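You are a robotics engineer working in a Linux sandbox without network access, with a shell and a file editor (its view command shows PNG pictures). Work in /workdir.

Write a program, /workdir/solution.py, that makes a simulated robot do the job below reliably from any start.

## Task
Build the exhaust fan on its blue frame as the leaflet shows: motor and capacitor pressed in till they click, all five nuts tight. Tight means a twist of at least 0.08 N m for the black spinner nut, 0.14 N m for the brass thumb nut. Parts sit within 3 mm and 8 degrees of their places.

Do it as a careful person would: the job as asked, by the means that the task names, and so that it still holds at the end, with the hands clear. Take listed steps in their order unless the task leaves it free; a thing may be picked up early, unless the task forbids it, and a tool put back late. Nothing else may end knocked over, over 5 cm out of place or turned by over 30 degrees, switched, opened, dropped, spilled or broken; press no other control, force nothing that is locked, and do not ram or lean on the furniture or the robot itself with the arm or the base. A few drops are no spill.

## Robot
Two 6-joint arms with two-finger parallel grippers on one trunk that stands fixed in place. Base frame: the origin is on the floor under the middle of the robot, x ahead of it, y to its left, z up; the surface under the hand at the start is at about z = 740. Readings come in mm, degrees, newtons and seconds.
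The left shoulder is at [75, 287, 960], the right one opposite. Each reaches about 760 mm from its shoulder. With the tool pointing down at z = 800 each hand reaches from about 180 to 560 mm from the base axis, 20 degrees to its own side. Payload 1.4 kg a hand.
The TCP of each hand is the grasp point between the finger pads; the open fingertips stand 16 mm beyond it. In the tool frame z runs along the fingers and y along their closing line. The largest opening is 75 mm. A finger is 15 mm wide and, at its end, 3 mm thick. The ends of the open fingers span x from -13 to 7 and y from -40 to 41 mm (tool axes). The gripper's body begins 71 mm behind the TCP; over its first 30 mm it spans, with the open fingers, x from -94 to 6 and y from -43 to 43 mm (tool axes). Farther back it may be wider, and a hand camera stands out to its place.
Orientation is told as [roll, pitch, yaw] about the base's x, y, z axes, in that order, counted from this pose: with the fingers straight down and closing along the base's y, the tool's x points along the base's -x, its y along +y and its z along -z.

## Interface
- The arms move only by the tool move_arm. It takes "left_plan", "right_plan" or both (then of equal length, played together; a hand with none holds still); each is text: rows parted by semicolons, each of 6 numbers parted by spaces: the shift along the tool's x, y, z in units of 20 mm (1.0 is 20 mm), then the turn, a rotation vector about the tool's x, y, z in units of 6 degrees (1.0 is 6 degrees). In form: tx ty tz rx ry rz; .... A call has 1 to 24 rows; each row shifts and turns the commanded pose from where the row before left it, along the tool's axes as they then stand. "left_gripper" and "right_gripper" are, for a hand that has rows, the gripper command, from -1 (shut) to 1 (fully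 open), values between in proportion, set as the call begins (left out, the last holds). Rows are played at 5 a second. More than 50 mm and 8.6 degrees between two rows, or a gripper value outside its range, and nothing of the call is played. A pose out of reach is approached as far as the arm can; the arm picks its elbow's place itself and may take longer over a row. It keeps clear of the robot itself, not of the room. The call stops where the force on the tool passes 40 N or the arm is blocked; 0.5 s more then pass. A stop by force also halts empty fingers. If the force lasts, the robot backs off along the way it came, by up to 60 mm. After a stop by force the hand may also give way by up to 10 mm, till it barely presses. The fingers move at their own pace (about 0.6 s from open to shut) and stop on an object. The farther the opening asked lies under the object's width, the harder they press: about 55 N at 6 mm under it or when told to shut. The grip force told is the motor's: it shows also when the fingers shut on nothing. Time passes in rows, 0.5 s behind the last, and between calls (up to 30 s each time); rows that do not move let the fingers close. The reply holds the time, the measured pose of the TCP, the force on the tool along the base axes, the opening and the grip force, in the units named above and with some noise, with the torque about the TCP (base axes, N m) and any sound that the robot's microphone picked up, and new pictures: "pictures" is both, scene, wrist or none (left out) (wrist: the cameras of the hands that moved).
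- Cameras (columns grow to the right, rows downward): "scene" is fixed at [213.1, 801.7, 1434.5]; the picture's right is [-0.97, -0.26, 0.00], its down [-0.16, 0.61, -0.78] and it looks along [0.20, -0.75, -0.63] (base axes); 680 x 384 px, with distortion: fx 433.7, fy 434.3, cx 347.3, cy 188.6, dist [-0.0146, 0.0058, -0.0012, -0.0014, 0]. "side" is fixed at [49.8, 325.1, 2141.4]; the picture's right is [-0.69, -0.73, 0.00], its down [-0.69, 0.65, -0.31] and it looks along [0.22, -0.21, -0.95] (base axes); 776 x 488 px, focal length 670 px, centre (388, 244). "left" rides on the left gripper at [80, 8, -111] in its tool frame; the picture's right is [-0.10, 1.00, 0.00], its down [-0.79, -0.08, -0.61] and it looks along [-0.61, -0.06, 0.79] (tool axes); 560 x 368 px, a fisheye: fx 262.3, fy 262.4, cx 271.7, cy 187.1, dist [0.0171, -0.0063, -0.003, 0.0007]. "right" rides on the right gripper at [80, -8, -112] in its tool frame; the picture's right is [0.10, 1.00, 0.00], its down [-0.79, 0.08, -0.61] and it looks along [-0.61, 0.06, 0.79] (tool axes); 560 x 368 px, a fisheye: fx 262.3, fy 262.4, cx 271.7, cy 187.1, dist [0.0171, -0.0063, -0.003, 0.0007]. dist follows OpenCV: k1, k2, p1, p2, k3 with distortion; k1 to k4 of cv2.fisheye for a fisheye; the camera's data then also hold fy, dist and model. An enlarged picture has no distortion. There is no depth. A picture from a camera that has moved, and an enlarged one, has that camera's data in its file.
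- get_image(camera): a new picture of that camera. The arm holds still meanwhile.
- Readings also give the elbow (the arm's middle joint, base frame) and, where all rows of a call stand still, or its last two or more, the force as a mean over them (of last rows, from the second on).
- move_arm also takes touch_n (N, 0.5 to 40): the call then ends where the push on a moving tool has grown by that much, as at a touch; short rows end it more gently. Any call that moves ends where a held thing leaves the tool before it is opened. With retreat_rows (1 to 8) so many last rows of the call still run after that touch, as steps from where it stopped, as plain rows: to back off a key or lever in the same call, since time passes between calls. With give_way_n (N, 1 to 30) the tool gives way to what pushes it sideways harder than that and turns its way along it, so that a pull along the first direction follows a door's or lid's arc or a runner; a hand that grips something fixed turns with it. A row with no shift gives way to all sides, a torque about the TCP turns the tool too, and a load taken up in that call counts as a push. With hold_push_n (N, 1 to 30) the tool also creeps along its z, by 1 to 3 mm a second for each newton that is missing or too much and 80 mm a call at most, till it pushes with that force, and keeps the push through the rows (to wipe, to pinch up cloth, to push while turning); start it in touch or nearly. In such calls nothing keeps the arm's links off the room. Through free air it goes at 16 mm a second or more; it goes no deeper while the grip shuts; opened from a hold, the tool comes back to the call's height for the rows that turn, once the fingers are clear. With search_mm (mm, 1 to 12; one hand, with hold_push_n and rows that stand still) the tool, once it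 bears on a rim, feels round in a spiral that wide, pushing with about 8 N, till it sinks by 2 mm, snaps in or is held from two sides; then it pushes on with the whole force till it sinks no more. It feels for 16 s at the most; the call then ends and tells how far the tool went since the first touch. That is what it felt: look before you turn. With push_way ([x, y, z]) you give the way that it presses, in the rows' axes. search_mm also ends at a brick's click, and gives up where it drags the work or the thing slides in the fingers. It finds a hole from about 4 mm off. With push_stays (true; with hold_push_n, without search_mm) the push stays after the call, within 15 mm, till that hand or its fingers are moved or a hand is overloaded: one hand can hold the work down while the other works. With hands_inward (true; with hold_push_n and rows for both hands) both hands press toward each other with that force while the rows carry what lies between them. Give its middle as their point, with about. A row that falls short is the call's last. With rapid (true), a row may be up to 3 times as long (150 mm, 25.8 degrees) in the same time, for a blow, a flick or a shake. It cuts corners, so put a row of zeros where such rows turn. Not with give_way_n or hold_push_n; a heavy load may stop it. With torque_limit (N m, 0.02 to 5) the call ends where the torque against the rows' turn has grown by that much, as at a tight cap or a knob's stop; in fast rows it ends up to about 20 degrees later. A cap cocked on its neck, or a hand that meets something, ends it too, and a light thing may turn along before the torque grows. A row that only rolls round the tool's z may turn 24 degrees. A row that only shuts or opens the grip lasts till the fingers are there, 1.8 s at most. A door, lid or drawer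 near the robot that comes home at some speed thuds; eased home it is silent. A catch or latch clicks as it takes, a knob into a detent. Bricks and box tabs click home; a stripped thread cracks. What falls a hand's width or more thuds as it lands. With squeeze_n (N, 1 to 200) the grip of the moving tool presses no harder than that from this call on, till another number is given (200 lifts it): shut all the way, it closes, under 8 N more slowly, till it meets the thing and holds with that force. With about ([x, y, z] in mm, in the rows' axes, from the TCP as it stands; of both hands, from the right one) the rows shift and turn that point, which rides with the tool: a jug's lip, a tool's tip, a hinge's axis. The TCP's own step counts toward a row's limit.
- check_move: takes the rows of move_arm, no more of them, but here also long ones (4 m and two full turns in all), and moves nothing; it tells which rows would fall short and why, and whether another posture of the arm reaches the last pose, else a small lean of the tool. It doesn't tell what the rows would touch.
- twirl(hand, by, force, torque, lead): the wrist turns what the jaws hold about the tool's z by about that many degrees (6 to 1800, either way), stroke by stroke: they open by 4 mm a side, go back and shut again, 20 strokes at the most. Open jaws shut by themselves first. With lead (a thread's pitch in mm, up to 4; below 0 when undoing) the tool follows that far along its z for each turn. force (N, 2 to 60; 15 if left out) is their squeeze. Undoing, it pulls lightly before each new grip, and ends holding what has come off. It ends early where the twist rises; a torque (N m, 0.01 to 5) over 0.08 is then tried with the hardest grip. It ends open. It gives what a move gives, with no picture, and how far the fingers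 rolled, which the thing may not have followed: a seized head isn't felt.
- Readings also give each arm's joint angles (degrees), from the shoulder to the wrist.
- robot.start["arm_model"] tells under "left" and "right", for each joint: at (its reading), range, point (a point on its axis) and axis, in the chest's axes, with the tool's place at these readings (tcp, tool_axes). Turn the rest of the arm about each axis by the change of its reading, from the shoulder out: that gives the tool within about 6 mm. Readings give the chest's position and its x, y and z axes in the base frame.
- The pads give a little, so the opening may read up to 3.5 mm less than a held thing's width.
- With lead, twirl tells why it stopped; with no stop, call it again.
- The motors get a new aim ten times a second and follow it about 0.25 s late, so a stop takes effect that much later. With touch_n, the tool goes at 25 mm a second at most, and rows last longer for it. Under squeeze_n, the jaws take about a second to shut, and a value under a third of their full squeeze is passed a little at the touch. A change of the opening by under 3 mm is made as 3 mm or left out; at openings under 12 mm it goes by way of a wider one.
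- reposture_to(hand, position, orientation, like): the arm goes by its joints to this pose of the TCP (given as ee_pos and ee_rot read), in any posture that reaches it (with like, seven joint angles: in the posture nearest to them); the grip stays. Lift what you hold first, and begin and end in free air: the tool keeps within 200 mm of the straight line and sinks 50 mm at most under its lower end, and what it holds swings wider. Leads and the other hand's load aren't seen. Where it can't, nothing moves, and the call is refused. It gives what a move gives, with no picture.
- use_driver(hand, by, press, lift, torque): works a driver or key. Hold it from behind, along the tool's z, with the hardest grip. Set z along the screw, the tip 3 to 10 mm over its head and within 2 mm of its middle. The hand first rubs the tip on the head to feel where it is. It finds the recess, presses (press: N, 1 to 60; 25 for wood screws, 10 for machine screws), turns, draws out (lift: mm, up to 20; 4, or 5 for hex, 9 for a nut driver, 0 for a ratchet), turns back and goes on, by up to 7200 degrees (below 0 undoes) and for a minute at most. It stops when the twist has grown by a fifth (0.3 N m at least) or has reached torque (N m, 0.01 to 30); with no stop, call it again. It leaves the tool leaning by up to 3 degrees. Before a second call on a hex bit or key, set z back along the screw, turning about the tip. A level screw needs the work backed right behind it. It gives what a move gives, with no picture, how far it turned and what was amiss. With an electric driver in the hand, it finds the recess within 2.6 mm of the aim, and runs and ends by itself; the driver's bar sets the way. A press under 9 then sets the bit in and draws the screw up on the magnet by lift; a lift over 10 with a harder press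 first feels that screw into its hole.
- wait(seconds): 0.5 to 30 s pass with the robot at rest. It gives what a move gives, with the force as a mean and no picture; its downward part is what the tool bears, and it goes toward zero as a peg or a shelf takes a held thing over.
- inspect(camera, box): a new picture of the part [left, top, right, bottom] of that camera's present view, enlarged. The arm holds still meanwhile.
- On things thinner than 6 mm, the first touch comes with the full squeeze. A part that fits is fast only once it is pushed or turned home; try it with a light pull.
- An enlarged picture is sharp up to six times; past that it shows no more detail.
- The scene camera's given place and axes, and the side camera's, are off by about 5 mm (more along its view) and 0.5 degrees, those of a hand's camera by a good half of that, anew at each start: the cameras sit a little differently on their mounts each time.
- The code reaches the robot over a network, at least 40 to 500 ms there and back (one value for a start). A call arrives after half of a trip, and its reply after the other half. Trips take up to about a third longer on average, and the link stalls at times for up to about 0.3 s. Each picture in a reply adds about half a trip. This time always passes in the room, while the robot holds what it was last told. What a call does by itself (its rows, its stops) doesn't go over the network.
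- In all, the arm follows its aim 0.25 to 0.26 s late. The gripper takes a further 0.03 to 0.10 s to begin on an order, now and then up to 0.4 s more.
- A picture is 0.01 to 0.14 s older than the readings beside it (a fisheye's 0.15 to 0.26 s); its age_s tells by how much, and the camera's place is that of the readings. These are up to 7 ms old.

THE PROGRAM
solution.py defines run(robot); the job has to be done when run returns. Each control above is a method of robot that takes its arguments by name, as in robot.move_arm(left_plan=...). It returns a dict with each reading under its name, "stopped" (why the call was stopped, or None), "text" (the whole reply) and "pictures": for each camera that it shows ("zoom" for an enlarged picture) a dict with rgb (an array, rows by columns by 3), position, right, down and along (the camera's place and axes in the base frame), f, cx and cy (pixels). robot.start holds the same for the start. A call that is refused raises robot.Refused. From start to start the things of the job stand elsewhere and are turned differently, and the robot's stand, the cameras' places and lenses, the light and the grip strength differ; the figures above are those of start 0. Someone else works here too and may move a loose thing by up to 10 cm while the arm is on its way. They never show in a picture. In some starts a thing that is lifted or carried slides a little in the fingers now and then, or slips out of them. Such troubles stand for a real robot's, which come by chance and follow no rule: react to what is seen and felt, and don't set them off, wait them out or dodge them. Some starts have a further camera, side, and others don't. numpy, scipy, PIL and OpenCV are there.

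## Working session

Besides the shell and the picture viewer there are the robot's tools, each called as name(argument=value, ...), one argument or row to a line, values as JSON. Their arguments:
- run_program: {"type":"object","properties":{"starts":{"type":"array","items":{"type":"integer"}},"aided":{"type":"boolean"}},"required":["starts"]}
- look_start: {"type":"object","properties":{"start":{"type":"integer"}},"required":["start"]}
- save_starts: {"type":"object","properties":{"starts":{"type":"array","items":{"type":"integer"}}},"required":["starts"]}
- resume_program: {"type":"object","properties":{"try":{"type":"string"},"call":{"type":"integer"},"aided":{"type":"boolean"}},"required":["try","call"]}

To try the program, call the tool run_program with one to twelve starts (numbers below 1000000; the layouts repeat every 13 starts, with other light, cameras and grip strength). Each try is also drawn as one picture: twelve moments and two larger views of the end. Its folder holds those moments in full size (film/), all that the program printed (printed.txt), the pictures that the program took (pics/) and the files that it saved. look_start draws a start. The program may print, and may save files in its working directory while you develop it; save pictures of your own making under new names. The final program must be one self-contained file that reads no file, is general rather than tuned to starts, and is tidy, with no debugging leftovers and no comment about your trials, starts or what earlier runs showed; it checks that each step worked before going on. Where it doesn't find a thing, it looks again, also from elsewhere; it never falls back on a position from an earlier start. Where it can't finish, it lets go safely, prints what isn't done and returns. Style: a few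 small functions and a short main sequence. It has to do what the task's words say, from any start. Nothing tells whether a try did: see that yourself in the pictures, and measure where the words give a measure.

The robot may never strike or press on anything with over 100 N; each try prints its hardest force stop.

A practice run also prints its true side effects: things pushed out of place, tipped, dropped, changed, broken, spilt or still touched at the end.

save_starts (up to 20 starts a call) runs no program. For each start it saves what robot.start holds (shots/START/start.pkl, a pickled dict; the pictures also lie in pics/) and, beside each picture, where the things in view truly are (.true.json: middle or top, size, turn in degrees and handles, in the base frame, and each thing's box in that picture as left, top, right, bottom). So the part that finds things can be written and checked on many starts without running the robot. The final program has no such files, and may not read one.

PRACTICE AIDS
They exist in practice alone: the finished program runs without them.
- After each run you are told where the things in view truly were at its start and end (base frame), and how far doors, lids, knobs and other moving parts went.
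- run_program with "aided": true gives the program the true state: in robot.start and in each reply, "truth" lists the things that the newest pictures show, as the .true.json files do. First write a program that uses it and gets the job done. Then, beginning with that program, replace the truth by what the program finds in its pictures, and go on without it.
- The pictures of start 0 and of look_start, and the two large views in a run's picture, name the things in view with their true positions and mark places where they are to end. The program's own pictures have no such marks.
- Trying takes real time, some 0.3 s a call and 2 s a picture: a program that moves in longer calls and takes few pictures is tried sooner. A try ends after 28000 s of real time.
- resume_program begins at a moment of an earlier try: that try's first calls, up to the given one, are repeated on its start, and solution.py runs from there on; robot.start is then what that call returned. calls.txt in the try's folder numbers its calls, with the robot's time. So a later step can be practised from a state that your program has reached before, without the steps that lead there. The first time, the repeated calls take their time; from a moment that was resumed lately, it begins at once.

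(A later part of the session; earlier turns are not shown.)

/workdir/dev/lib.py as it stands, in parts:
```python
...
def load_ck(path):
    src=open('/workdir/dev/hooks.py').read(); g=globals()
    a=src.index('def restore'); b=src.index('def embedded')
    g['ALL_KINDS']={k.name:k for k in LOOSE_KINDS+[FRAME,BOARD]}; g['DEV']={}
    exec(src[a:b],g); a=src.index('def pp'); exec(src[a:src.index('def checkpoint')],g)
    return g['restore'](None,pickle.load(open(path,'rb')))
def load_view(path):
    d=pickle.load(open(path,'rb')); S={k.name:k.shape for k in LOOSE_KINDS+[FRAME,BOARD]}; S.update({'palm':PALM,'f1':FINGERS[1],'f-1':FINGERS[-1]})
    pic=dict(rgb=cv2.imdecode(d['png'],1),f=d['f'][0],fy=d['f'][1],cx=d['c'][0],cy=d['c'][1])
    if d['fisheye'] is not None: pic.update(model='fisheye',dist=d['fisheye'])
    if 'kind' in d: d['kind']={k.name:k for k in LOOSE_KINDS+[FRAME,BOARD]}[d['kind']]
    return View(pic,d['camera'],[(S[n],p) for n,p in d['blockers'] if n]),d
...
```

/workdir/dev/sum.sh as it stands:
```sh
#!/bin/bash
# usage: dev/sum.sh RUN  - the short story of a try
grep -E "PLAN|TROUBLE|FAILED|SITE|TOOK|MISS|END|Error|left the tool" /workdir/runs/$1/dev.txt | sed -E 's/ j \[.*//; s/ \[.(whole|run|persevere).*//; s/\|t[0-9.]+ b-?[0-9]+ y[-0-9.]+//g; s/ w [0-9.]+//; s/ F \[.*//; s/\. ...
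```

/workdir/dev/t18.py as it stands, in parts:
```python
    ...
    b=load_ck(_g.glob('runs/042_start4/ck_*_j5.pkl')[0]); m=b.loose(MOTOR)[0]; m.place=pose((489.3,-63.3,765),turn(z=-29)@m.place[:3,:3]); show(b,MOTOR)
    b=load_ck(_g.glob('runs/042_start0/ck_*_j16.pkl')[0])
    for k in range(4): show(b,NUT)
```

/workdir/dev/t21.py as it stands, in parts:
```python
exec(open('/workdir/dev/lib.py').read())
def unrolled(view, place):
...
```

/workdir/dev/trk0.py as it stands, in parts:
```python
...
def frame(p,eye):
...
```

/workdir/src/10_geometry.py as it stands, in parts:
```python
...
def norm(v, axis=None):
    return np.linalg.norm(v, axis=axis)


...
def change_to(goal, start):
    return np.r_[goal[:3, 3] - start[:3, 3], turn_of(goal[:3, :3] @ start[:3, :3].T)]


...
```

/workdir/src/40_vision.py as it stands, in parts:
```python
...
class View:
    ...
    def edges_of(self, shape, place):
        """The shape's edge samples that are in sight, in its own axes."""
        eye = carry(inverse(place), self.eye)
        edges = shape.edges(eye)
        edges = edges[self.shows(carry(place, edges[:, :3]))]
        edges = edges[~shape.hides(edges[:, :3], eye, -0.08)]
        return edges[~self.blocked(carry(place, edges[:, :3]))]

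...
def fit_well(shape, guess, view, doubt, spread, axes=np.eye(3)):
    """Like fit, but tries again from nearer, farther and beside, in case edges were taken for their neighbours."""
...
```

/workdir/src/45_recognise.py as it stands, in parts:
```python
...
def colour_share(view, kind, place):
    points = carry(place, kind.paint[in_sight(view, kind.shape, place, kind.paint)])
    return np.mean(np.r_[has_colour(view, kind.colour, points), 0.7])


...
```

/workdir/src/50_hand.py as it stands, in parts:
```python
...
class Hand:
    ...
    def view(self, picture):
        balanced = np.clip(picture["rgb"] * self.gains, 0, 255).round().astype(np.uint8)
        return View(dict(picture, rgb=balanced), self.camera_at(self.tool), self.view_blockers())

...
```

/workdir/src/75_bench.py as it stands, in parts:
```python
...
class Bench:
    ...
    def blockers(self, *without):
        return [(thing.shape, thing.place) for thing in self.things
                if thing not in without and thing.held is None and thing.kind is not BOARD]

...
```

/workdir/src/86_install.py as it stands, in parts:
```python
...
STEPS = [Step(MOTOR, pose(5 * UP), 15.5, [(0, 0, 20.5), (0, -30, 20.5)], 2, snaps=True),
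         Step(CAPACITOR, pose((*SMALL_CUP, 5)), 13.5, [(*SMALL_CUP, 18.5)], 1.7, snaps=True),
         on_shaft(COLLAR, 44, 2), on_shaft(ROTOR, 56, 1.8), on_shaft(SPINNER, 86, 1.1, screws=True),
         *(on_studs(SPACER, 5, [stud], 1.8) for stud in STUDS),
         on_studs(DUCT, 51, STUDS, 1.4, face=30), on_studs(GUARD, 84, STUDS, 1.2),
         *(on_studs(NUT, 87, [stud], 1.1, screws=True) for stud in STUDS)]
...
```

```bash
cd /workdir && cat dev/lib.py dev/ed.py; ls runs/043_start1 | grep -E "seat.pkl|ck_" | tr '\n' ' '
```

```text
"""Loads src/*.py into this namespace (dev only) and adds drawing helpers."""
import glob as _g, pickle, os, sys, time
for _f in sorted(_g.glob('/workdir/src/*.py')): exec(compile(open(_f).read(), _f, 'exec'))
np.set_printoptions(precision=2, suppress=True, linewidth=200)
def overlay(view, items, sc=1, gamma=0.7):
    im = (255*(view.rgb[..., ::-1]/255.)**gamma).astype(np.uint8)
    im = cv2.resize(im, None, fx=sc, fy=sc, interpolation=cv2.INTER_CUBIC)
    for k, (shape, place) in enumerate(items):
        e = view.edges_of(shape, place)
        if len(e):
            for u in view.pixels(carry(place, e[:, :3])):
                cv2.circle(im, tuple((((u+.5)*sc-.5)*16).astype(int)), 12, [(0,255,0),(255,0,255),(0,255,255),(255,255,0)][k%4], -1, cv2.LINE_AA, 4)
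    return im
def sheet(ims, cols=3, out='/workdir/v/m.png', size=None):
    if size: ims = [cv2.resize(i, None, fx=size/max(i.shape[:2]), fy=size/max(i.shape[:2]), interpolation=cv2.INTER_AREA) for i in ims]
    H = max(i.shape[0] for i in ims); W = max(i.shape[1] for i in ims)
    ims = [cv2.copyMakeBorder(i, 0, H-i.shape[0], 0, W-i.shape[1], 0) for i in ims]
    ims += [ims[0]*0]*(-len(ims) % cols)
    cv2.imwrite(out, np.vstack([np.hstack(ims[i:i+cols]) for i in range(0, len(ims), cols)]))
def label(im, s, y=14):
    cv2.putText(im, str(s), (3, y), 0, .5, (0, 0, 0), 3); cv2.putText(im, str(s), (3, y), 0, .5, (0, 255, 255), 1); return im
def load_ck(path):
    src=open('/workdir/dev/hooks.py').read(); g=globals()
    a=src.index('def restore'); b=src.index('def embedded')
    g['ALL_KINDS']={k.name:k for k in LOOSE_KINDS+[FRAME,BOARD]}; g['DEV']={}
    exec(src[a:b],g); a=src.index('def pp'); exec(src[a:src.index('def checkpoint')],g)
    return g['restore'](None,pickle.load(open(path,'rb')))
def load_view(path):
    d=pickle.load(open(path,'rb')); S={k.name:k.shape for k in LOOSE_KINDS+[FRAME,BOARD]}; S.update({'palm':PALM,'f1':FINGERS[1],'f-1':FINGERS[-1]})
    pic=dict(rgb=cv2.imdecode(d['png'],1),f=d['f'][0],fy=d['f'][1],cx=d['c'][0],cy=d['c'][1])
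    if d['fisheye'] is not None: pic.update(model='fisheye',dist=d['fisheye'])
    if 'kind' in d: d['kind']={k.name:k for k in LOOSE_KINDS+[FRAME,BOARD]}[d['kind']]
    return View(pic,d['camera'],[(S[n],p) for n,p in d['blockers'] if n]),d
def view_at(run, call, ck, offset=0):
    """The view that a call of a run gave, and its bench (hands as at that call)."""
    import json
    L=pickle.load(open('/workdir/runs/%s/log.pkl'%run,'rb')); b=load_ck('/workdir/runs/%s/%s'%(run,ck))
    n,k,r,p=L[call-1-offset]; meta=list(p.values())[0]; h=b.hands[int(k['camera']=='right')]
    h.reply=[q[2] for q in L[:call-offset] if h.side+'_ee_pos' in q[2]][-1]; h.angles=joints_for(h.side,h.reading)
    for f in _g.glob('/workdir/runs/%s/pics/*.json'%run):
        if 'true' in f: continue
        d=json.load(open(f))
        if np.allclose(d['position'],meta['position'],atol=0.06) and np.allclose(d['along'],meta['along'],atol=2e-4) and abs(d['f']-meta['f'])<0.1:
            return h.view(dict(meta,rgb=cv2.imread(f[:-4]+'png')[...,::-1])),b,h
def edit(p,*pairs):
    """Replaces text; a pair's first item may be (from, up to)."""
    p='/workdir/'+p; s=open(p).read()
    for a,b in pairs:
        if isinstance(a,tuple):
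            i=s.index(a[0]); j=len(s) if a[1] is None else s.index(a[1],i); s=s[:i]+b+s[j:]
        else:
            assert a in s,(p,a); s=s.replace(a,b)
    open(p,'w').write(s)
ck_1062_j18.pkl ck_1156_j19.pkl ck_1256_j20.pkl ck_140_j2.pkl ck_227_j3.pkl ck_268_j4.pkl ck_343_j5.pkl ck_406_j6.pkl ck_42_j1.pkl ck_581_j7.pkl ck_612_j8.pkl ck_645_j9.pkl ck_705_j10.pkl ck_736_j11.pkl ck_773_j12.pkl ck_803_j13.pkl ck_836_j14.pkl ck_873_j15.pkl ck_904_j16.pkl ck_974_j17.pkl v0406_seat.pkl v0581_seat.pkl v0612_seat.pkl v0645_seat.pkl v0705_seat.pkl v0736_seat.pkl v0773_seat.pkl v0803_seat.pkl v0836_seat.pkl v0873_seat.pkl v0904_seat.pkl v0974_seat.pkl v1062_seat.pkl v1156_seat.pkl v1256_seat.pkl 
```

```bash
cd /workdir && cat > dev/t22.py <<'E'
exec(open('/workdir/dev/lib.py').read())
import glob,re,collections
res=collections.defaultdict(lambda:([],[]))
for run in ['042_start0','042_start2','043_start1','043_start11','043_start3']:
    cks={int(re.search(r'ck_(\d+)',f).group(1)):f for f in glob.glob('/workdir/runs/%s/ck_*.pkl'%run)}
    last=load_ck(cks[max(cks)])
    for f in sorted(glob.glob('/workdir/runs/%s/v*_seat.pkl'%run)):
        n=int(re.search(r'v(\d+)_seat',f).group(1))
        if n not in cks: continue
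        b=load_ck(cks[n]); view,d=load_view(f)
        part=min(b.built,key=lambda p:norm(change_to(p.place,d['guess'])))
        def score(kind,place):
            pl,s=fit_well(kind.shape,place,view,[1,1,3,.5,.5,2],8)
            return (round(s,2),round(float(colour_share(view,kind,pl)),2),len(view.edges_of(kind.shape,pl)))
        res[part.kind.name][0].append(score(part.kind,part.place))
        view.blockers.append((part.shape,part.place))
        todo=[s for s in STEPS if all(p.step is not s for p in b.built)]
        for s in [s for s in todo if s.kind is todo[0].kind]:
            res[s.kind.name][1].append(score(s.kind,b.frame.place@s.seat))
for k,(a,c) in res.items(): print(k,'\n  present',sorted(a),'\n  absent',sorted(c)[::-1][:12])
E
python3 dev/t22.py
```

```text
motor 
  present [(0.67, 0.99, 291), (0.71, 0.99, 288), (0.74, 0.99, 301), (0.77, 0.99, 287), (0.78, 0.99, 289)] 
  absent []
capacitor 
  present [(0.52, 0.99, 119), (0.57, 0.99, 119), (0.63, 0.99, 123), (0.65, 0.99, 122), (0.65, 0.99, 123)] 
  absent [(0.39, 0.49, 118), (0.28, 0.42, 118), (0.24, 0.02, 122), (0.21, 0.2, 120), (0.15, 0.09, 69)]
collar 
  present [(0.87, 0.83, 61), (0.9, 0.87, 62), (0.93, 0.82, 59), (0.93, 0.83, 58), (0.95, 0.87, 58)] 
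  absent [(0.43, 0.02, 58), (0.32, 0.02, 65), (0.31, 0.02, 51), (0.26, 0.02, 56), (0.21, 0.02, 57)]
rotor 
  present [(0.82, 0.99, 122), (0.84, 0.99, 112), (0.85, 0.99, 119), (0.88, 0.99, 122), (0.9, 0.99, 109)] 
  absent [(0.35, 0.01, 94), (0.33, 0.01, 102), (0.28, 0.01, 118), (0.23, 0.01, 92), (0.21, 0.01, 98)]
spinner nut 
  present [(0.82, 0.61, 103), (0.83, 0.62, 101), (0.84, 0.62, 105), (0.85, 0.62, 104), (0.86, 0.57, 104)] 
  absent [(0.28, 0.07, 96), (0.27, 0.17, 96), (0.27, 0.09, 97), (0.27, 0.03, 97), (0.22, 0.01, 95)]
spacer 
  present [(0.73, 0.99, 92), (0.74, 0.99, 92), (0.82, 0.99, 93), (0.82, 0.99, 93), (0.86, 0.99, 92), (0.86, 0.99, 92), (0.87, 0.99, 84), (0.88, 0.99, 82), (0.88, 0.99, 93), (0.88, 0.99, 95), (0.9, 0.99, 82), (0.91, 0.99, 97), (0.92, 0.99, 76), (0.92, 0.99, 76), (0.92, 0.99, 91), (0.92, 0.99, 99), (0.93, 0.99, 92), (0.95, 0.99, 76), (0.99, 0.99, 92), (0.99, 0.99, 98)] 
  absent [(0.3, 0.1, 45), (0.27, 0.36, 61), (0.19, 0.07, 53), (0.18, 0.53, 57), (0.15, 0.03, 80), (0.14, 0.07, 84), (0.12, 0.86, 58), (0.12, 0.64, 80), (0.12, 0.03, 56), (0.11, 0.35, 28), (0.1, 0.86, 60), (0.1, 0.07, 82)]
duct 
  present [(0.99, 1.0, 235), (1.0, 1.0, 209), (1.0, 1.0, 221), (1.0, 1.0, 229), (1.0, 1.0, 236)] 
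  absent [(0.29, 0.01, 228), (0.23, 0.01, 250), (0.22, 0.03, 195), (0.2, 0.01, 237), (0.17, 0.01, 146)]
guard 
  present [(0.68, 0.82, 223), (0.85, 1.0, 280), (0.87, 1.0, 274), (0.9, 1.0, 279), (0.9, 1.0, 292)] 
  absent [(0.28, 0.01, 86), (0.13, 0.01, 307), (0.12, 0.01, 301), (0.09, 0.02, 306), (0.05, 0.01, 299)]
thumb nut 
  present [(0.75, 0.82, 87), (0.76, 0.63, 87), (0.78, 0.78, 87), (0.83, 0.78, 87), (0.87, 0.84, 87), (0.88, 0.76, 70), (0.89, 0.64, 87), (0.89, 0.72, 87), (0.94, 0.76, 87), (0.95, 0.74, 88), (0.95, 0.82, 87), (0.96, 0.8, 87)] 
  absent [(0.66, 0.7, 11), (0.43, 0.04, 33), (0.34, 0.01, 96), (0.34, 0.01, 95), (0.3, 0.02, 64), (0.28, 0.01, 94), (0.24, 0.01, 88), (0.22, 0.01, 88), (0.21, 0.01, 79), (0.2, 0.02, 62), (0.2, 0.02, 59), (0.2, 0.01, 80)]
```

```bash
cd /workdir && dev/sum.sh 043_start1 150 | head -30; cat dev/log.py; grep -h "SET DOWN" runs/04[123]*/dev.txt | sed -E 's/^ *[0-9.]+ //' | cut -c1-130
```

```text
 288 #140 SITE [310 70 740]
 288 #140 PLAN collar right final [307 27 740] -> [280 -282 740] lean 0 -> 0
 337 #168 PLAN rotor right final [284 115 740] -> [376 -324 740] lean 0 -> 0
 384 #196 PLAN frame left final [456 99 740] -> [310 70 740] lean 5 -> 5
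 688 #343 PLAN motor left via [576 255 764] -> [482 120 740] lean 35 -> 55
 749 #372 PLAN motor left final [480 123 740] -> [311 72 745] lean 1 -> 0
 813 #406 PLAN capacitor right via [561 -176 749] -> [534 -144 740] lean 39 -> 50
 873 #437 TROUBLE the capacitor did not stay where it was put
1016 #511 TOOK STOCK [314 73 740] lacking []
1016 #511 PLAN capacitor left via [542 -130 750] -> [452 120 740] lean 50 -> 40
1077 #543 PLAN capacitor left via [455 115 781] -> [454 36 750] lean 40 -> 50
1088 #547 PLAN capacitor left final [454 116 740] -> [367 73 745] lean 14 -> 15
1145 #581 PLAN collar right final [277 -284 740] -> [314 70 784] lean 5 -> 5
1201 #612 PLAN rotor right final [381 -328 740] -> [313 72 797] lean 10 -> 10
1256 #645 PLAN spinner nut right final [470 -208 740] -> [314 73 827] lean 0 -> 0
1421 #705 PLAN spacer right final [349 -57 748] -> [377 6 746] lean 16 -> 15
1472 #736 PLAN spacer left final [351 -107 748] -> [380 136 744] lean 15 -> 15
1538 #773 PLAN spacer right final [342 -164 748] -> [245 6 744] lean 9 -> 10
1593 #803 PLAN spacer right final [347 -212 748] -> [248 142 746] lean 19 -> 20
1648 #836 PLAN duct left final [306 317 740] -> [314 75 793] lean 0 -> 1
1711 #873 PLAN guard left final [507 401 740] -> [312 70 824] lean 5 -> 5
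1763 #904 PLAN thumb nut right final [434 -50 740] -> [378 2 828] lean 0 -> 1
1818 #933   LOWER MISS rel [ 0  0 13] [-0.   0 -0]
1953 #974 PLAN thumb nut left via [480 -102 740] -> [400 240 740] lean 35 -> 35
2013 #1006 PLAN thumb nut left final [407 238 740] -> [384 133 828] lean 1 -> 1
2182 #1062 PLAN thumb nut left via [584 139 740] -> [424 -112 740] lean 25 -> 25
2229 #1092 PLAN thumb nut right final [434 -115 744] -> [248 7 827] lean 1 -> 0
2410 #1156 PLAN thumb nut right via [629 -111 740] -> [500 0 740] lean 35 -> 35
2463 #1189 PLAN thumb nut left final [501 3 740] -> [243 139 829] lean 0 -> 1
2652 #1258 END pics 327 real 3745 cpu 316
import sys,pickle,numpy as np
np.set_printoptions(precision=1,suppress=True,linewidth=200)
run,a,b=sys.argv[1],int(sys.argv[2]),int(sys.argv[3]); off=int(sys.argv[4]) if len(sys.argv)>4 else 0
L=pickle.load(open(f'runs/{run}/log.pkl','rb'))
for i,(n,k,r,p) in enumerate(L,1+off):
    if a<=i<=b:
        s='left' if 'left_plan' in k or k.get('camera')=='left' or k.get('hand')=='left' else 'right'
        o={x:y for x,y in k.items() if not x.endswith('plan')}
        if n=='move_arm':
            rows=np.array([[float(v) for v in q.split()] for q in k[s+'_plan'].split(';')]); o['n']=len(rows); o['sum']=(rows.sum(0)*[20,20,20,6,6,6]).round(1).tolist()
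        if s+'_ee_pos' in r: print(i,r['clock'],n[:5],s[0],o,r[s+'_ee_pos'],r[s+'_ee_rot'],'F',r[s+'_ft_force'],'T',r[s+'_wrist_torque'],'w',r[s+'_width'],r['stopped'] or '')
        else: print(i,n,o,[(q['position'],q.get('age_s')) for q in p.values()])
        ex=[l for l in r['text'].split('\n') if l and not l.startswith(('left_','right_','chest','clock','truth')) and 'it has an f' not in l and 'joints allow' not in l]
        if ex: print('     ',' | '.join(ex)[:500])
#120   SET DOWN rotor [341.1 -258.5 739.7|t0.2 b70 y0.0] off [ 1.1 -0.5 -0.3 -0.2  0.1  0. ]
#154   SET DOWN frame [336.9 145.5 740.6|t0.2 b-111 y-2.2] off [-8.1  5.5  0.6  0.2 -0.1 -2.2]
#263   SET DOWN motor [583.7 -207.6 738.7|t0.4 b171 y-119.1] off [ 1.7 -9.6 -1.3 -0.1 -0.4  0.9]
#333   SET DOWN capacitor [558.4 -213.3 748.9|t89.4 b-120 y-117.4] off [-7.6 -0.6 -1.3 -0.5  0.4 -0.2]
#366   SET DOWN capacitor [480.0 5.1 741.0|t0.0 b-156 y110.0] off [ 4.   5.1  1.   0.  -0.  -0. ]
#552   SET DOWN spinner nut [467.8 11.9 740.0|t0.3 b150 y0.0] off [-0.2  3.9 -0.  -0.1 -0.3  0. ]
#1084   SET DOWN thumb nut [466.6 26.8 742.0|t0.3 b84 y-140.0] off [ 0.6  0.8  2.  -0.3  0.   0. ]
#125   SET DOWN rotor [296.5 -311.0 738.1|t0.7 b76 y0.1] off [ 2.5 -1.  -1.9 -0.7  0.2  0.1]
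#154   SET DOWN frame [319.3 90.2 740.8|t0.3 b50 y0.7] off [ 4.3  0.2  0.8 -0.2  0.2  0.7]
#271   SET DOWN motor [479.7 252.5 739.6|t0.2 b-46 y70.0] off [ 1.7 -1.5 -0.4  0.2  0.1 -0. ]
#343   SET DOWN capacitor [542.2 -140.2 748.9|t90.8 b120 y-38.7] off [ 4.2 -4.9 -1.1 -0.8 -0.6  0.4]
#377   SET DOWN capacitor [454.9 32.4 781.9|t179.5 b170 y-109.8] off [  -1.1   -1.6   41.9  -61.1 -168.8    0.1]
#122   SET DOWN thumb nut [276.9 122.5 742.4|t0.2 b51 y-150.0] off [ 0.9 -1.5  2.4 -0.1  0.1 -0. ]
#153   SET DOWN collar [434.3 -260.0 739.1|t0.5 b62 y170.1] off [-1.7  2.  -0.9 -0.4  0.2  0.1]
#183   SET DOWN rotor [473.7 -330.3 737.7|t0.5 b101 y160.0] off [-0.3 -0.3 -2.3 -0.5 -0.1 -0. ]
#293   SET DOWN frame [323.3 -7.4 741.7|t0.3 b67 y89.8] off [-1.7  2.6  1.7 -0.3  0.1 -0.2]
#418   SET DOWN motor [560.8 -182.7 741.7|t0.9 b102 y-90.2] off [  4.8   3.3   1.7  -0.3   1.4 179.8]
#495   SET DOWN capacitor [466.2 3.1 739.5|t0.2 b100 y110.0] off [ 6.2  3.1 -0.5 -0.2 -0.  -0. ]
#893   SET DOWN thumb nut [409.3 127.4 740.0|t0.6 b-41 y-159.4] off [ 9.3  7.4 -0.   0.4  0.5  0.6]
#159   SET DOWN rotor [557.4 -278.1 739.3|t0.2 b32 y-10.0] off [ 3.4 -0.1 -0.7 -0.1  0.1  0. ]
#191   SET DOWN frame [326.3 48.0 741.5|t0.3 b105 y-0.1] off [ 1.3 -2.   1.5 -0.3 -0.1 -0.1]
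#324   SET DOWN motor [232.4 197.0 739.2|t1.0 b-21 y19.6] off [ 0.4  3.  -0.8  0.4  0.9 -0.4]
#488   SET DOWN capacitor [511.2 -141.4 750.7|t90.5 b90 y-41.6] off [ 1.2 -1.4  0.2 -0.  -0.   0.2]
#521   SET DOWN capacitor [439.6 14.6 780.5|t179.6 b163 y-110.0] off [  -2.4   -3.4   40.5  -61.4 -168.8    0. ]
#914   SET DOWN thumb nut [339.9 -311.9 741.4|t0.2 b41 y-0.0] off [-0.1 -1.9  1.4 -0.1  0.1 -0. ]
#1070   SET DOWN thumb nut [502.2 121.4 742.3|t0.6 b-121 y0.3] off [ 2.2  1.4  2.3  0.5 -0.3  0.3]
#157   SET DOWN rotor [468.6 -319.9 739.3|t0.2 b108 y170.0] off [ 2.6  0.1 -0.7 -0.2 -0.1 -0. ]
#189   SET DOWN frame [326.1 60.1 741.1|t0.3 b67 y-104.9] off [ 1.1  0.1  1.1 -0.3  0.1  0.1]
#342   SET DOWN motor [476.4 -52.2 740.2|t0.2 b50 y-100.8] off [  0.4 -10.2   0.2  -0.1   0.1  -0.8]
#431   SET DOWN capacitor [326.5 -307.8 749.1|t88.9 b-117 y-67.2] off [ 7.2  0.5 -1.3 -1.5  0.1  0.4]
#598   SET DOWN capacitor [330.9 -307.9 749.0|t89.7 b-116 y-140.1] off [ 4.8 -0.7 -1.   0.2  0.1  0.8]
#126   SET DOWN rotor [532.1 208.4 738.4|t0.1 b-42 y-150.0] off [ 6.1  0.4 -1.6  0.1  0.1 -0. ]
#159   SET DOWN frame [376.9 1.0 740.6|t0.3 b-118 y179.8] off [ 1.9  1.   0.6  0.3 -0.1 -0.2]
#286   SET DOWN motor [406.4 141.3 743.2|t0.5 b-171 y130.6] off [ 0.4  3.3  3.2  0.1 -0.5  0.6]
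#356   SET DOWN capacitor [333.4 -312.0 749.4|t89.4 b-120 y-90.9] off [ 5.4 -1.3 -0.5 -0.3  0.2 -0.1]
#387   SET DOWN capacitor [322.4 -327.3 740.3|t0.6 b4 y69.9] off [ 4.4  0.7  0.3 -0.   0.6 -0.1]
#789   SET DOWN thumb nut [351.6 224.6 739.4|t0.4 b-100 y30.0] off [ 1.6 -1.4 -0.6  0.4 -0.1  0. ]
#882   SET DOWN thumb nut [481.8 131.5 739.3|t0.5 b73 y0.3] off [ 1.  -1.3 -0.7  0.  -0.3  0.2]
#950   SET DOWN thumb nut [323.3 -245.2 744.9|t0.4 b72 y50.0] off [ 3.3 -5.2  4.9 -0.4  0.1 -0. ]
#1043   SET DOWN thumb nut [553.6 -239.3 740.3|t0.6 b159 y0.0] off [ 7.6  0.7  0.3 -0.2 -0.6  0. ]
#132   SET DOWN rotor [631.2 -362.0 740.3|t0.2 b142 y-130.0] off [13.2 -2.   0.3 -0.1 -0.2  0. ]
#160   SET DOWN frame [350.4 -17.6 741.0|t0.2 b-74 y0.1] off [0.4 2.4 1.  0.2 0.1 0.1]
#168   SET DOWN collar [282.3 -282.6 739.2|t0.9 b67 y-179.8] off [ 2.3 -0.6 -0.8 -0.9  0.4  0.2]
#196   SET DOWN rotor [378.4 -324.9 740.5|t0.3 b95 y0.0] off [ 2.4 -0.9  0.5 -0.3 -0.   0. ]
#227   SET DOWN frame [312.2 69.8 741.1|t0.1 b126 y0.4] off [ 2.2 -0.2  1.1 -0.1 -0.1  0.4]
#372   SET DOWN motor [480.9 123.1 740.8|t0.8 b17 y49.7] off [-1.1  3.1  0.8 -0.2  0.8 -0.3]
#543   SET DOWN capacitor [455.1 115.8 781.3|t179.2 b171 y-99.7] off [   3.1   -4.2   41.3  -30.6 -176.6    0. ]
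#1006   SET DOWN thumb nut [407.8 238.5 740.0|t0.5 b143 y-0.0] off [ 7.8 -1.5 -0.  -0.3 -0.4 -0. ]
#1092   SET DOWN thumb nut [434.9 -115.9 744.2|t0.7 b90 y-30.0] off [10.9 -3.9  4.2 -0.7  0.  -0. ]
#1189   SET DOWN thumb nut [501.8 3.4 740.0|t0.4 b178 y20.0] off [ 1.8  3.4  0.  -0.  -0.4  0. ]
#154   SET DOWN rotor [468.7 -321.9 739.6|t0.3 b127 y170.0] off [ 2.7 -1.9 -0.4 -0.2 -0.2 -0. ]
#185   SET DOWN frame [339.1 48.8 741.5|t0.3 b24 y-105.3] off [-0.9 -1.2  1.5 -0.1  0.3 -0.3]
#315   SET DOWN motor [493.0 -45.5 740.2|t0.3 b-127 y-99.0] off [ 3.   0.5  0.2  0.2 -0.2  1. ]
#468   SET DOWN capacitor [325.8 -308.9 750.3|t90.1 b-121 y140.2] off [ 3.8 -2.2 -0.3 -0.1  0.2 -1.2]
#501   SET DOWN capacitor [312.8 -323.5 740.9|t0.4 b37 y69.9] off [ 0.8  0.5  0.9 -0.2  0.3 -0.1]
#810   SET DOWN spacer [256.8 165.4 741.6|t0.7 b-98 y39.9] off [ 4.8  9.4  1.6  0.7 -0.1 -0.1]
#1211   SET DOWN thumb nut [405.4 238.3 738.9|t0.6 b99 y0.0] off [ 5.4 -1.7 -1.1 -0.6 -0.1  0. ]
#1322   SET DOWN thumb nut [408.5 231.8 740.3|t0.5 b-76 y0.0] off [ 2.6 -1.3  0.3  0.2 -0.  -0.1]
#1531   SET DOWN thumb nut [409.4 232.3 740.6|t0.6 b-75 y0.0] off [ 2.4 -0.3  0.5 -0.  -0.3 -0.3]
#1742   SET DOWN thumb nut [412.1 231.2 740.3|t0.6 b-80 y-0.1] off [ 2.3 -0.7  0.3  0.1 -0.1 -0.2]
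#1955   SET DOWN thumb nut [403.9 231.1 741.0|t0.4 b-83 y0.1] off [-6.8 -0.4  0.9  0.  -0.2 -0.1]
#131   SET DOWN rotor [281.7 -336.3 739.1|t0.8 b91 y0.1] off [ 1.7 -0.3 -0.9 -0.8 -0.   0.1]
#227   SET DOWN frame [324.9 59.4 742.2|t0.3 b87 y0.1] off [-0.1 -0.6  2.2 -0.3  0.   0.1]
#376   SET DOWN motor [494.2 -75.1 764.0|t90.2 b90 y179.7] off [ 2.2  0.9 -0.9 -0.2 -0.8  0. ]
#411   SET DOWN motor [262.8 204.2 739.0|t1.0 b-13 y30.1] off [ 0.8  0.2 -1.   0.2  0.9  0.1]
#481   SET DOWN capacitor [463.1 140.7 751.0|t90.1 b-93 y177.1] off [ 1.1  0.7  0.2 -0.6  0.6 -2.7]
#514   SET DOWN capacitor [386.2 -300.1 738.5|t1.0 b28 y59.9] off [ 0.2  3.9 -1.5 -0.5  0.9 -0.1]
#648   SET DOWN spinner nut [448.5 -0.4 737.4|t0.3 b127 y90.1] off [-5.5 -0.4 -2.6 -0.2 -0.2  0.1]
#140   SET DOWN rotor [621.3 -363.8 739.9|t0.2 b163 y-130.0] off [ 5.3 -1.8 -0.1 -0.1 -0.2  0. ]
#167   SET DOWN frame [347.5 -18.2 741.0|t0.1 b-91 y-90.1] off [ 2.5  1.8  1.   0.1 -0.  -0.1]
#455   SET DOWN capacitor [367.2 190.2 754.1|t90.9 b-59 y97.3] off [ -16.8   39.5    3.8    0.2    1.6 -179. ]
```

```bash
cd /workdir && python3 dev/log.py 043_start1 427 437 0 | cut -c1-260; cat > dev/t23.py <<'E'
import pickle,glob,numpy as np
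for f in sorted(glob.glob('/workdir/runs/04[123]*/log.pkl')):
    L=pickle.load(open(f,'rb')); out=[]
    for i,(n,k,r,p) in enumerate(L):
        if k.get('touch_n')==5:
            s='left' if 'left_plan' in k else 'right'
            before=[q[2] for q in L[:i] if s+'_ee_pos' in q[2]][-1]
            out.append('%.1f/%.0f%s'%(r[s+'_ee_pos'][2]-before[s+'_ee_pos'][2], r[s+'_ft_force'][2]-before[s+'_ft_force'][2],'S' if r['stopped'] else ''))
    print(f.split('/')[-2],*out)
E
python3 dev/t23.py
```

```text
427 860.8 move_ r {'n': 2, 'sum': [-9.2, 0.1, 9.2, -0.3, 0.7, 0.3]} [538.8, -150.2, 800.0] [3.0, 49.1, -86.5] F [-9.1, 2.1, 2.1] T [-0.12, 0.01, 0.06] w 18.4 
428 861.9 move_ r {'n': 1, 'sum': [-4.0, 0.6, 4.5, -0.1, 0.6, 0.3]} [539.6, -149.6, 793.2] [3.1, 49.7, -86.8] F [-7.9, 0.8, 3.3] T [-0.1, -0.01, 0.04] w 18.4 
429 863.1 move_ r {'n': 1, 'sum': [-1.4, 0.3, 1.8, 0.0, 0.3, 0.2]} [540.4, -148.8, 791.2] [3.1, 50.0, -86.9] F [-8.3, 1.4, 3.2] T [-0.12, 0.05, 0.04] w 18.4 
430 864.2 move_ r {'n': 1, 'sum': [-0.7, -0.2, 0.9, 0.1, 0.1, 0.1]} [542.3, -148.8, 790.5] [3.4, 50.1, -86.8] F [-3.6, 0.1, 2.1] T [-0.14, -0.05, 0.03] w 18.4 
431 865.4 move_ r {'n': 1, 'sum': [-0.4, -1.3, 0.6, 0.2, 0.1, 0.1]} [541.5, -148.6, 789.7] [2.9, 50.5, -87.1] F [-0.1, 0.6, 1.5] T [-0.07, -0.05, -0.02] w 18.4 
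432 866.8 move_ r {'touch_n': 5, 'n': 6, 'sum': [-11.0, -0.3, 8.7, 0.0, -0.0, 0.0]} [540.9, -148.7, 789.0] [2.8, 50.5, -87.3] F [-4.3, 0.3, 2.6] T [-0.02, 0.0, 0.03] w 18.4 stopped in row 2 (right hand): the force on the tool changed by as much as was asked; t
      stopped in row 2 (right hand): the force on the tool changed by as much as was asked; the commanded pose now lies on the row's line, as far along as the tool got
433 867.9 move_ r {'n': 1, 'sum': [-2.2, 0.8, -2.7, 0.4, -1.3, -0.2]} [543.1, -149.8, 792.2] [2.9, 50.4, -87.1] F [-9.6, 2.4, 3.3] T [0.07, 0.01, -0.02] w 18.4 
434 869.7 move_ r {'right_gripper': -0.16421895861148206, 'n': 1, 'sum': [0.0, 0.0, 0.0, 0.0, 0.0, 0.0]} [542.6, -149.8, 792.7] [2.6, 50.4, -87.2] F [-1.7, 0.4, 1.3] T [0.0, 0.0, -0.02] w 31.3 
435 871.6 move_ r {'n': 5, 'sum': [31.0, 1.1, -25.5, 0.0, 0.0, 0.0]} [541.0, -150.3, 826.7] [1.9, 50.4, -87.8] F [5.7, -0.9, -4.0] T [0.06, -0.02, -0.01] w 31.3 
436 873.0 wait r {'seconds': 0.5} [540.8, -150.4, 826.9] [1.8, 50.4, -87.9] F [4.8, -1.6, -3.3] T [0.07, -0.06, -0.02] w 31.3 
437 inspect {'camera': 'right', 'box': [227, 142, 307, 222]} [(array([ 531.5, -185.4,  960.3]), 0.179)]
041_start18 -6.8/-1S -3.9/-3S -7.3/-2S -5.2/-4S -5.9/-1S -7.1/-2S 0.7/1S
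041_start22 -8.2/-1S -1.6/1S -6.7/-2S 1.2/2S -3.0/-3S
041_start4
041_start7 -5.5/-1S -8.0/-0S -1.9/-3S -2.6/-2S -5.1/-1S -5.7/0S 1.4/-0S
042_start0 -2.3/-4S -5.4/2S -6.4/-4S -2.0/-3S -8.3/4 -6.1/-1S -1.2/-2S
042_start11 -7.1/-1S -3.7/-4S -3.6/4S -6.2/-7S -7.2/-6S
042_start2 -0.4/-1S -6.0/1S -3.1/1S -7.8/2S -5.2/-7S -6.9/1S -7.3/0S -2.5/-1S -6.4/-1S
042_start4 1.8/-1S -5.3/0S -0.1/-2S
043_start1 -8.3/-2S -6.5/0S -5.4/1S -5.4/-0S -0.7/1S -4.9/-5S -6.5/-8S -1.6/-2S -1.8/-4S
043_start11 -1.7/-3S -4.7/3S -7.0/-1S -5.7/-6S -5.2/-7S -1.1/-4S -8.3/-2S -6.6/-1S -6.7/-2S -5.7/0S -2.6/-6S
043_start3 -7.4/-2S -2.4/0S -6.7/3S -6.3/3S -0.7/-3S -7.9/-5S -2.2/-1S
043_start4 -7.6/-0S -5.4/2S -4.0/-3S
```

```bash
cd /workdir && sed -n 1,131p src/20_solids.py | grep -n "def \|class " ; sed -n 1,40p src/10_geometry.py; cat dev/t18.py
```

```text
6:def line(a, b, step=2.0):
12:def lines(corners, step=2.0):
16:def ring(radius, z, at=(0, 0), span=(0, 360)):
22:def carry_edges(p, edges):
26:def quartered(edges):
30:def faces_of(corners):
34:class Lathe:
37:    def __init__(self, corners, at=(0, 0), rings=None, limbs=None, span=(0, 360)):
50:    def distance(self, points):
54:    def edges(self, eye):
63:class Block:
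66:    def __init__(self, corners, holes=()):
73:    def distance(self, points):
77:    def edges(self, eye):
81:def bulk(corners, at=(0, 0)):
86:def box(xs, ys, zs, holes=()):
90:class Shape:
93:    def __init__(self, *solids, marks=()):
99:    def distance(self, points):
102:    def skin(self, step):
110:    def fine_points(self):
113:    def edges(self, eye):
116:    def hides(self, points, eye, margin):
"""Builds the exhaust fan on its blue frame. Lengths are in mm, angles in degrees, poses are 4 x 4."""
import itertools
from contextlib import suppress
from copy import copy
from dataclasses import dataclass, replace
from functools import cache, cached_property, partial

import cv2
import numpy as np
from scipy.optimize import least_squares
from scipy.spatial import ConvexHull

# ---------------------------------------------------------------- poses and arm kinematics

TABLE = 740.0
UP = np.array([0.0, 0.0, 1.0])
FINGERS_DOWN = np.diag([-1.0, 1.0, -1.0])
SHOULDER = {"left": np.array([60.0, 300.0, 960.0]), "right": np.array([60.0, -300.0, 960.0])}
UPPER_ARM, FOREARM, WRIST_LINK, WRIST_TO_TCP = 264.0, (245.0, 0.0, 60.0), 74.03, (44.0, 0.0, 166.3)
JOINT_LOW = np.array([-140, -85, 30, -85, -85, -115])
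JOINT_HIGH = np.array([140, 115, 172, 85, 85, 115])


class Trouble(Exception):
    """A step did not work out."""


class OutOfReach(Trouble):
    """The arm did not follow its rows."""


def norm(v, axis=None):
    return np.linalg.norm(v, axis=axis)


def unit(v):
    return np.asarray(v, float) / (norm(v) + 1e-12)


def wrap(angle, period=360):
exec(open('/workdir/dev/lib.py').read())
def show(b,kind):
    step=next_step(b,kind); part=min(b.loose(kind),key=lambda p:norm(p.middle-b.frame.middle)); goal=b.frame.place@step.seat
    for _ in range(5):
        t=time.time()
        p=plan_move(b,part,[goal],kind.symmetry,rise=step.entry+20,dislike=partial(awkwardness,b,step))
        a,u=part.place@p.grip,p.goal@p.grip
        print('  ',kind.name,p.hand.side,'final' if p.final else 'via',pp(part.place),pp(p.goal),'lean %.0f %.0f'%(angle_between(a[:3,2],-UP),angle_between(u[:3,2],-UP)),p.hand.joints(a).round(),p.hand.joints(u).round(),'%.1fs'%(time.time()-t))
        if p.final: break
        part.place=p.goal
    part.seat,part.step=step.seat,step; part.place=goal
if __name__=='__main__':
    b=load_ck(_g.glob('runs/042_start11/ck_*_j6.pkl')[0]); show(b,CAPACITOR)
    b=load_ck(_g.glob('runs/042_start4/ck_*_j5.pkl')[0]); show(b,MOTOR)
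    b=load_ck(_g.glob('runs/042_start4/ck_*_j5.pkl')[0]); m=b.loose(MOTOR)[0]; m.place=pose((489.3,-63.3,765),turn(z=-29)@m.place[:3,:3]); show(b,MOTOR)
    b=load_ck(_g.glob('runs/042_start0/ck_*_j16.pkl')[0])
    for k in range(4): show(b,NUT)
```

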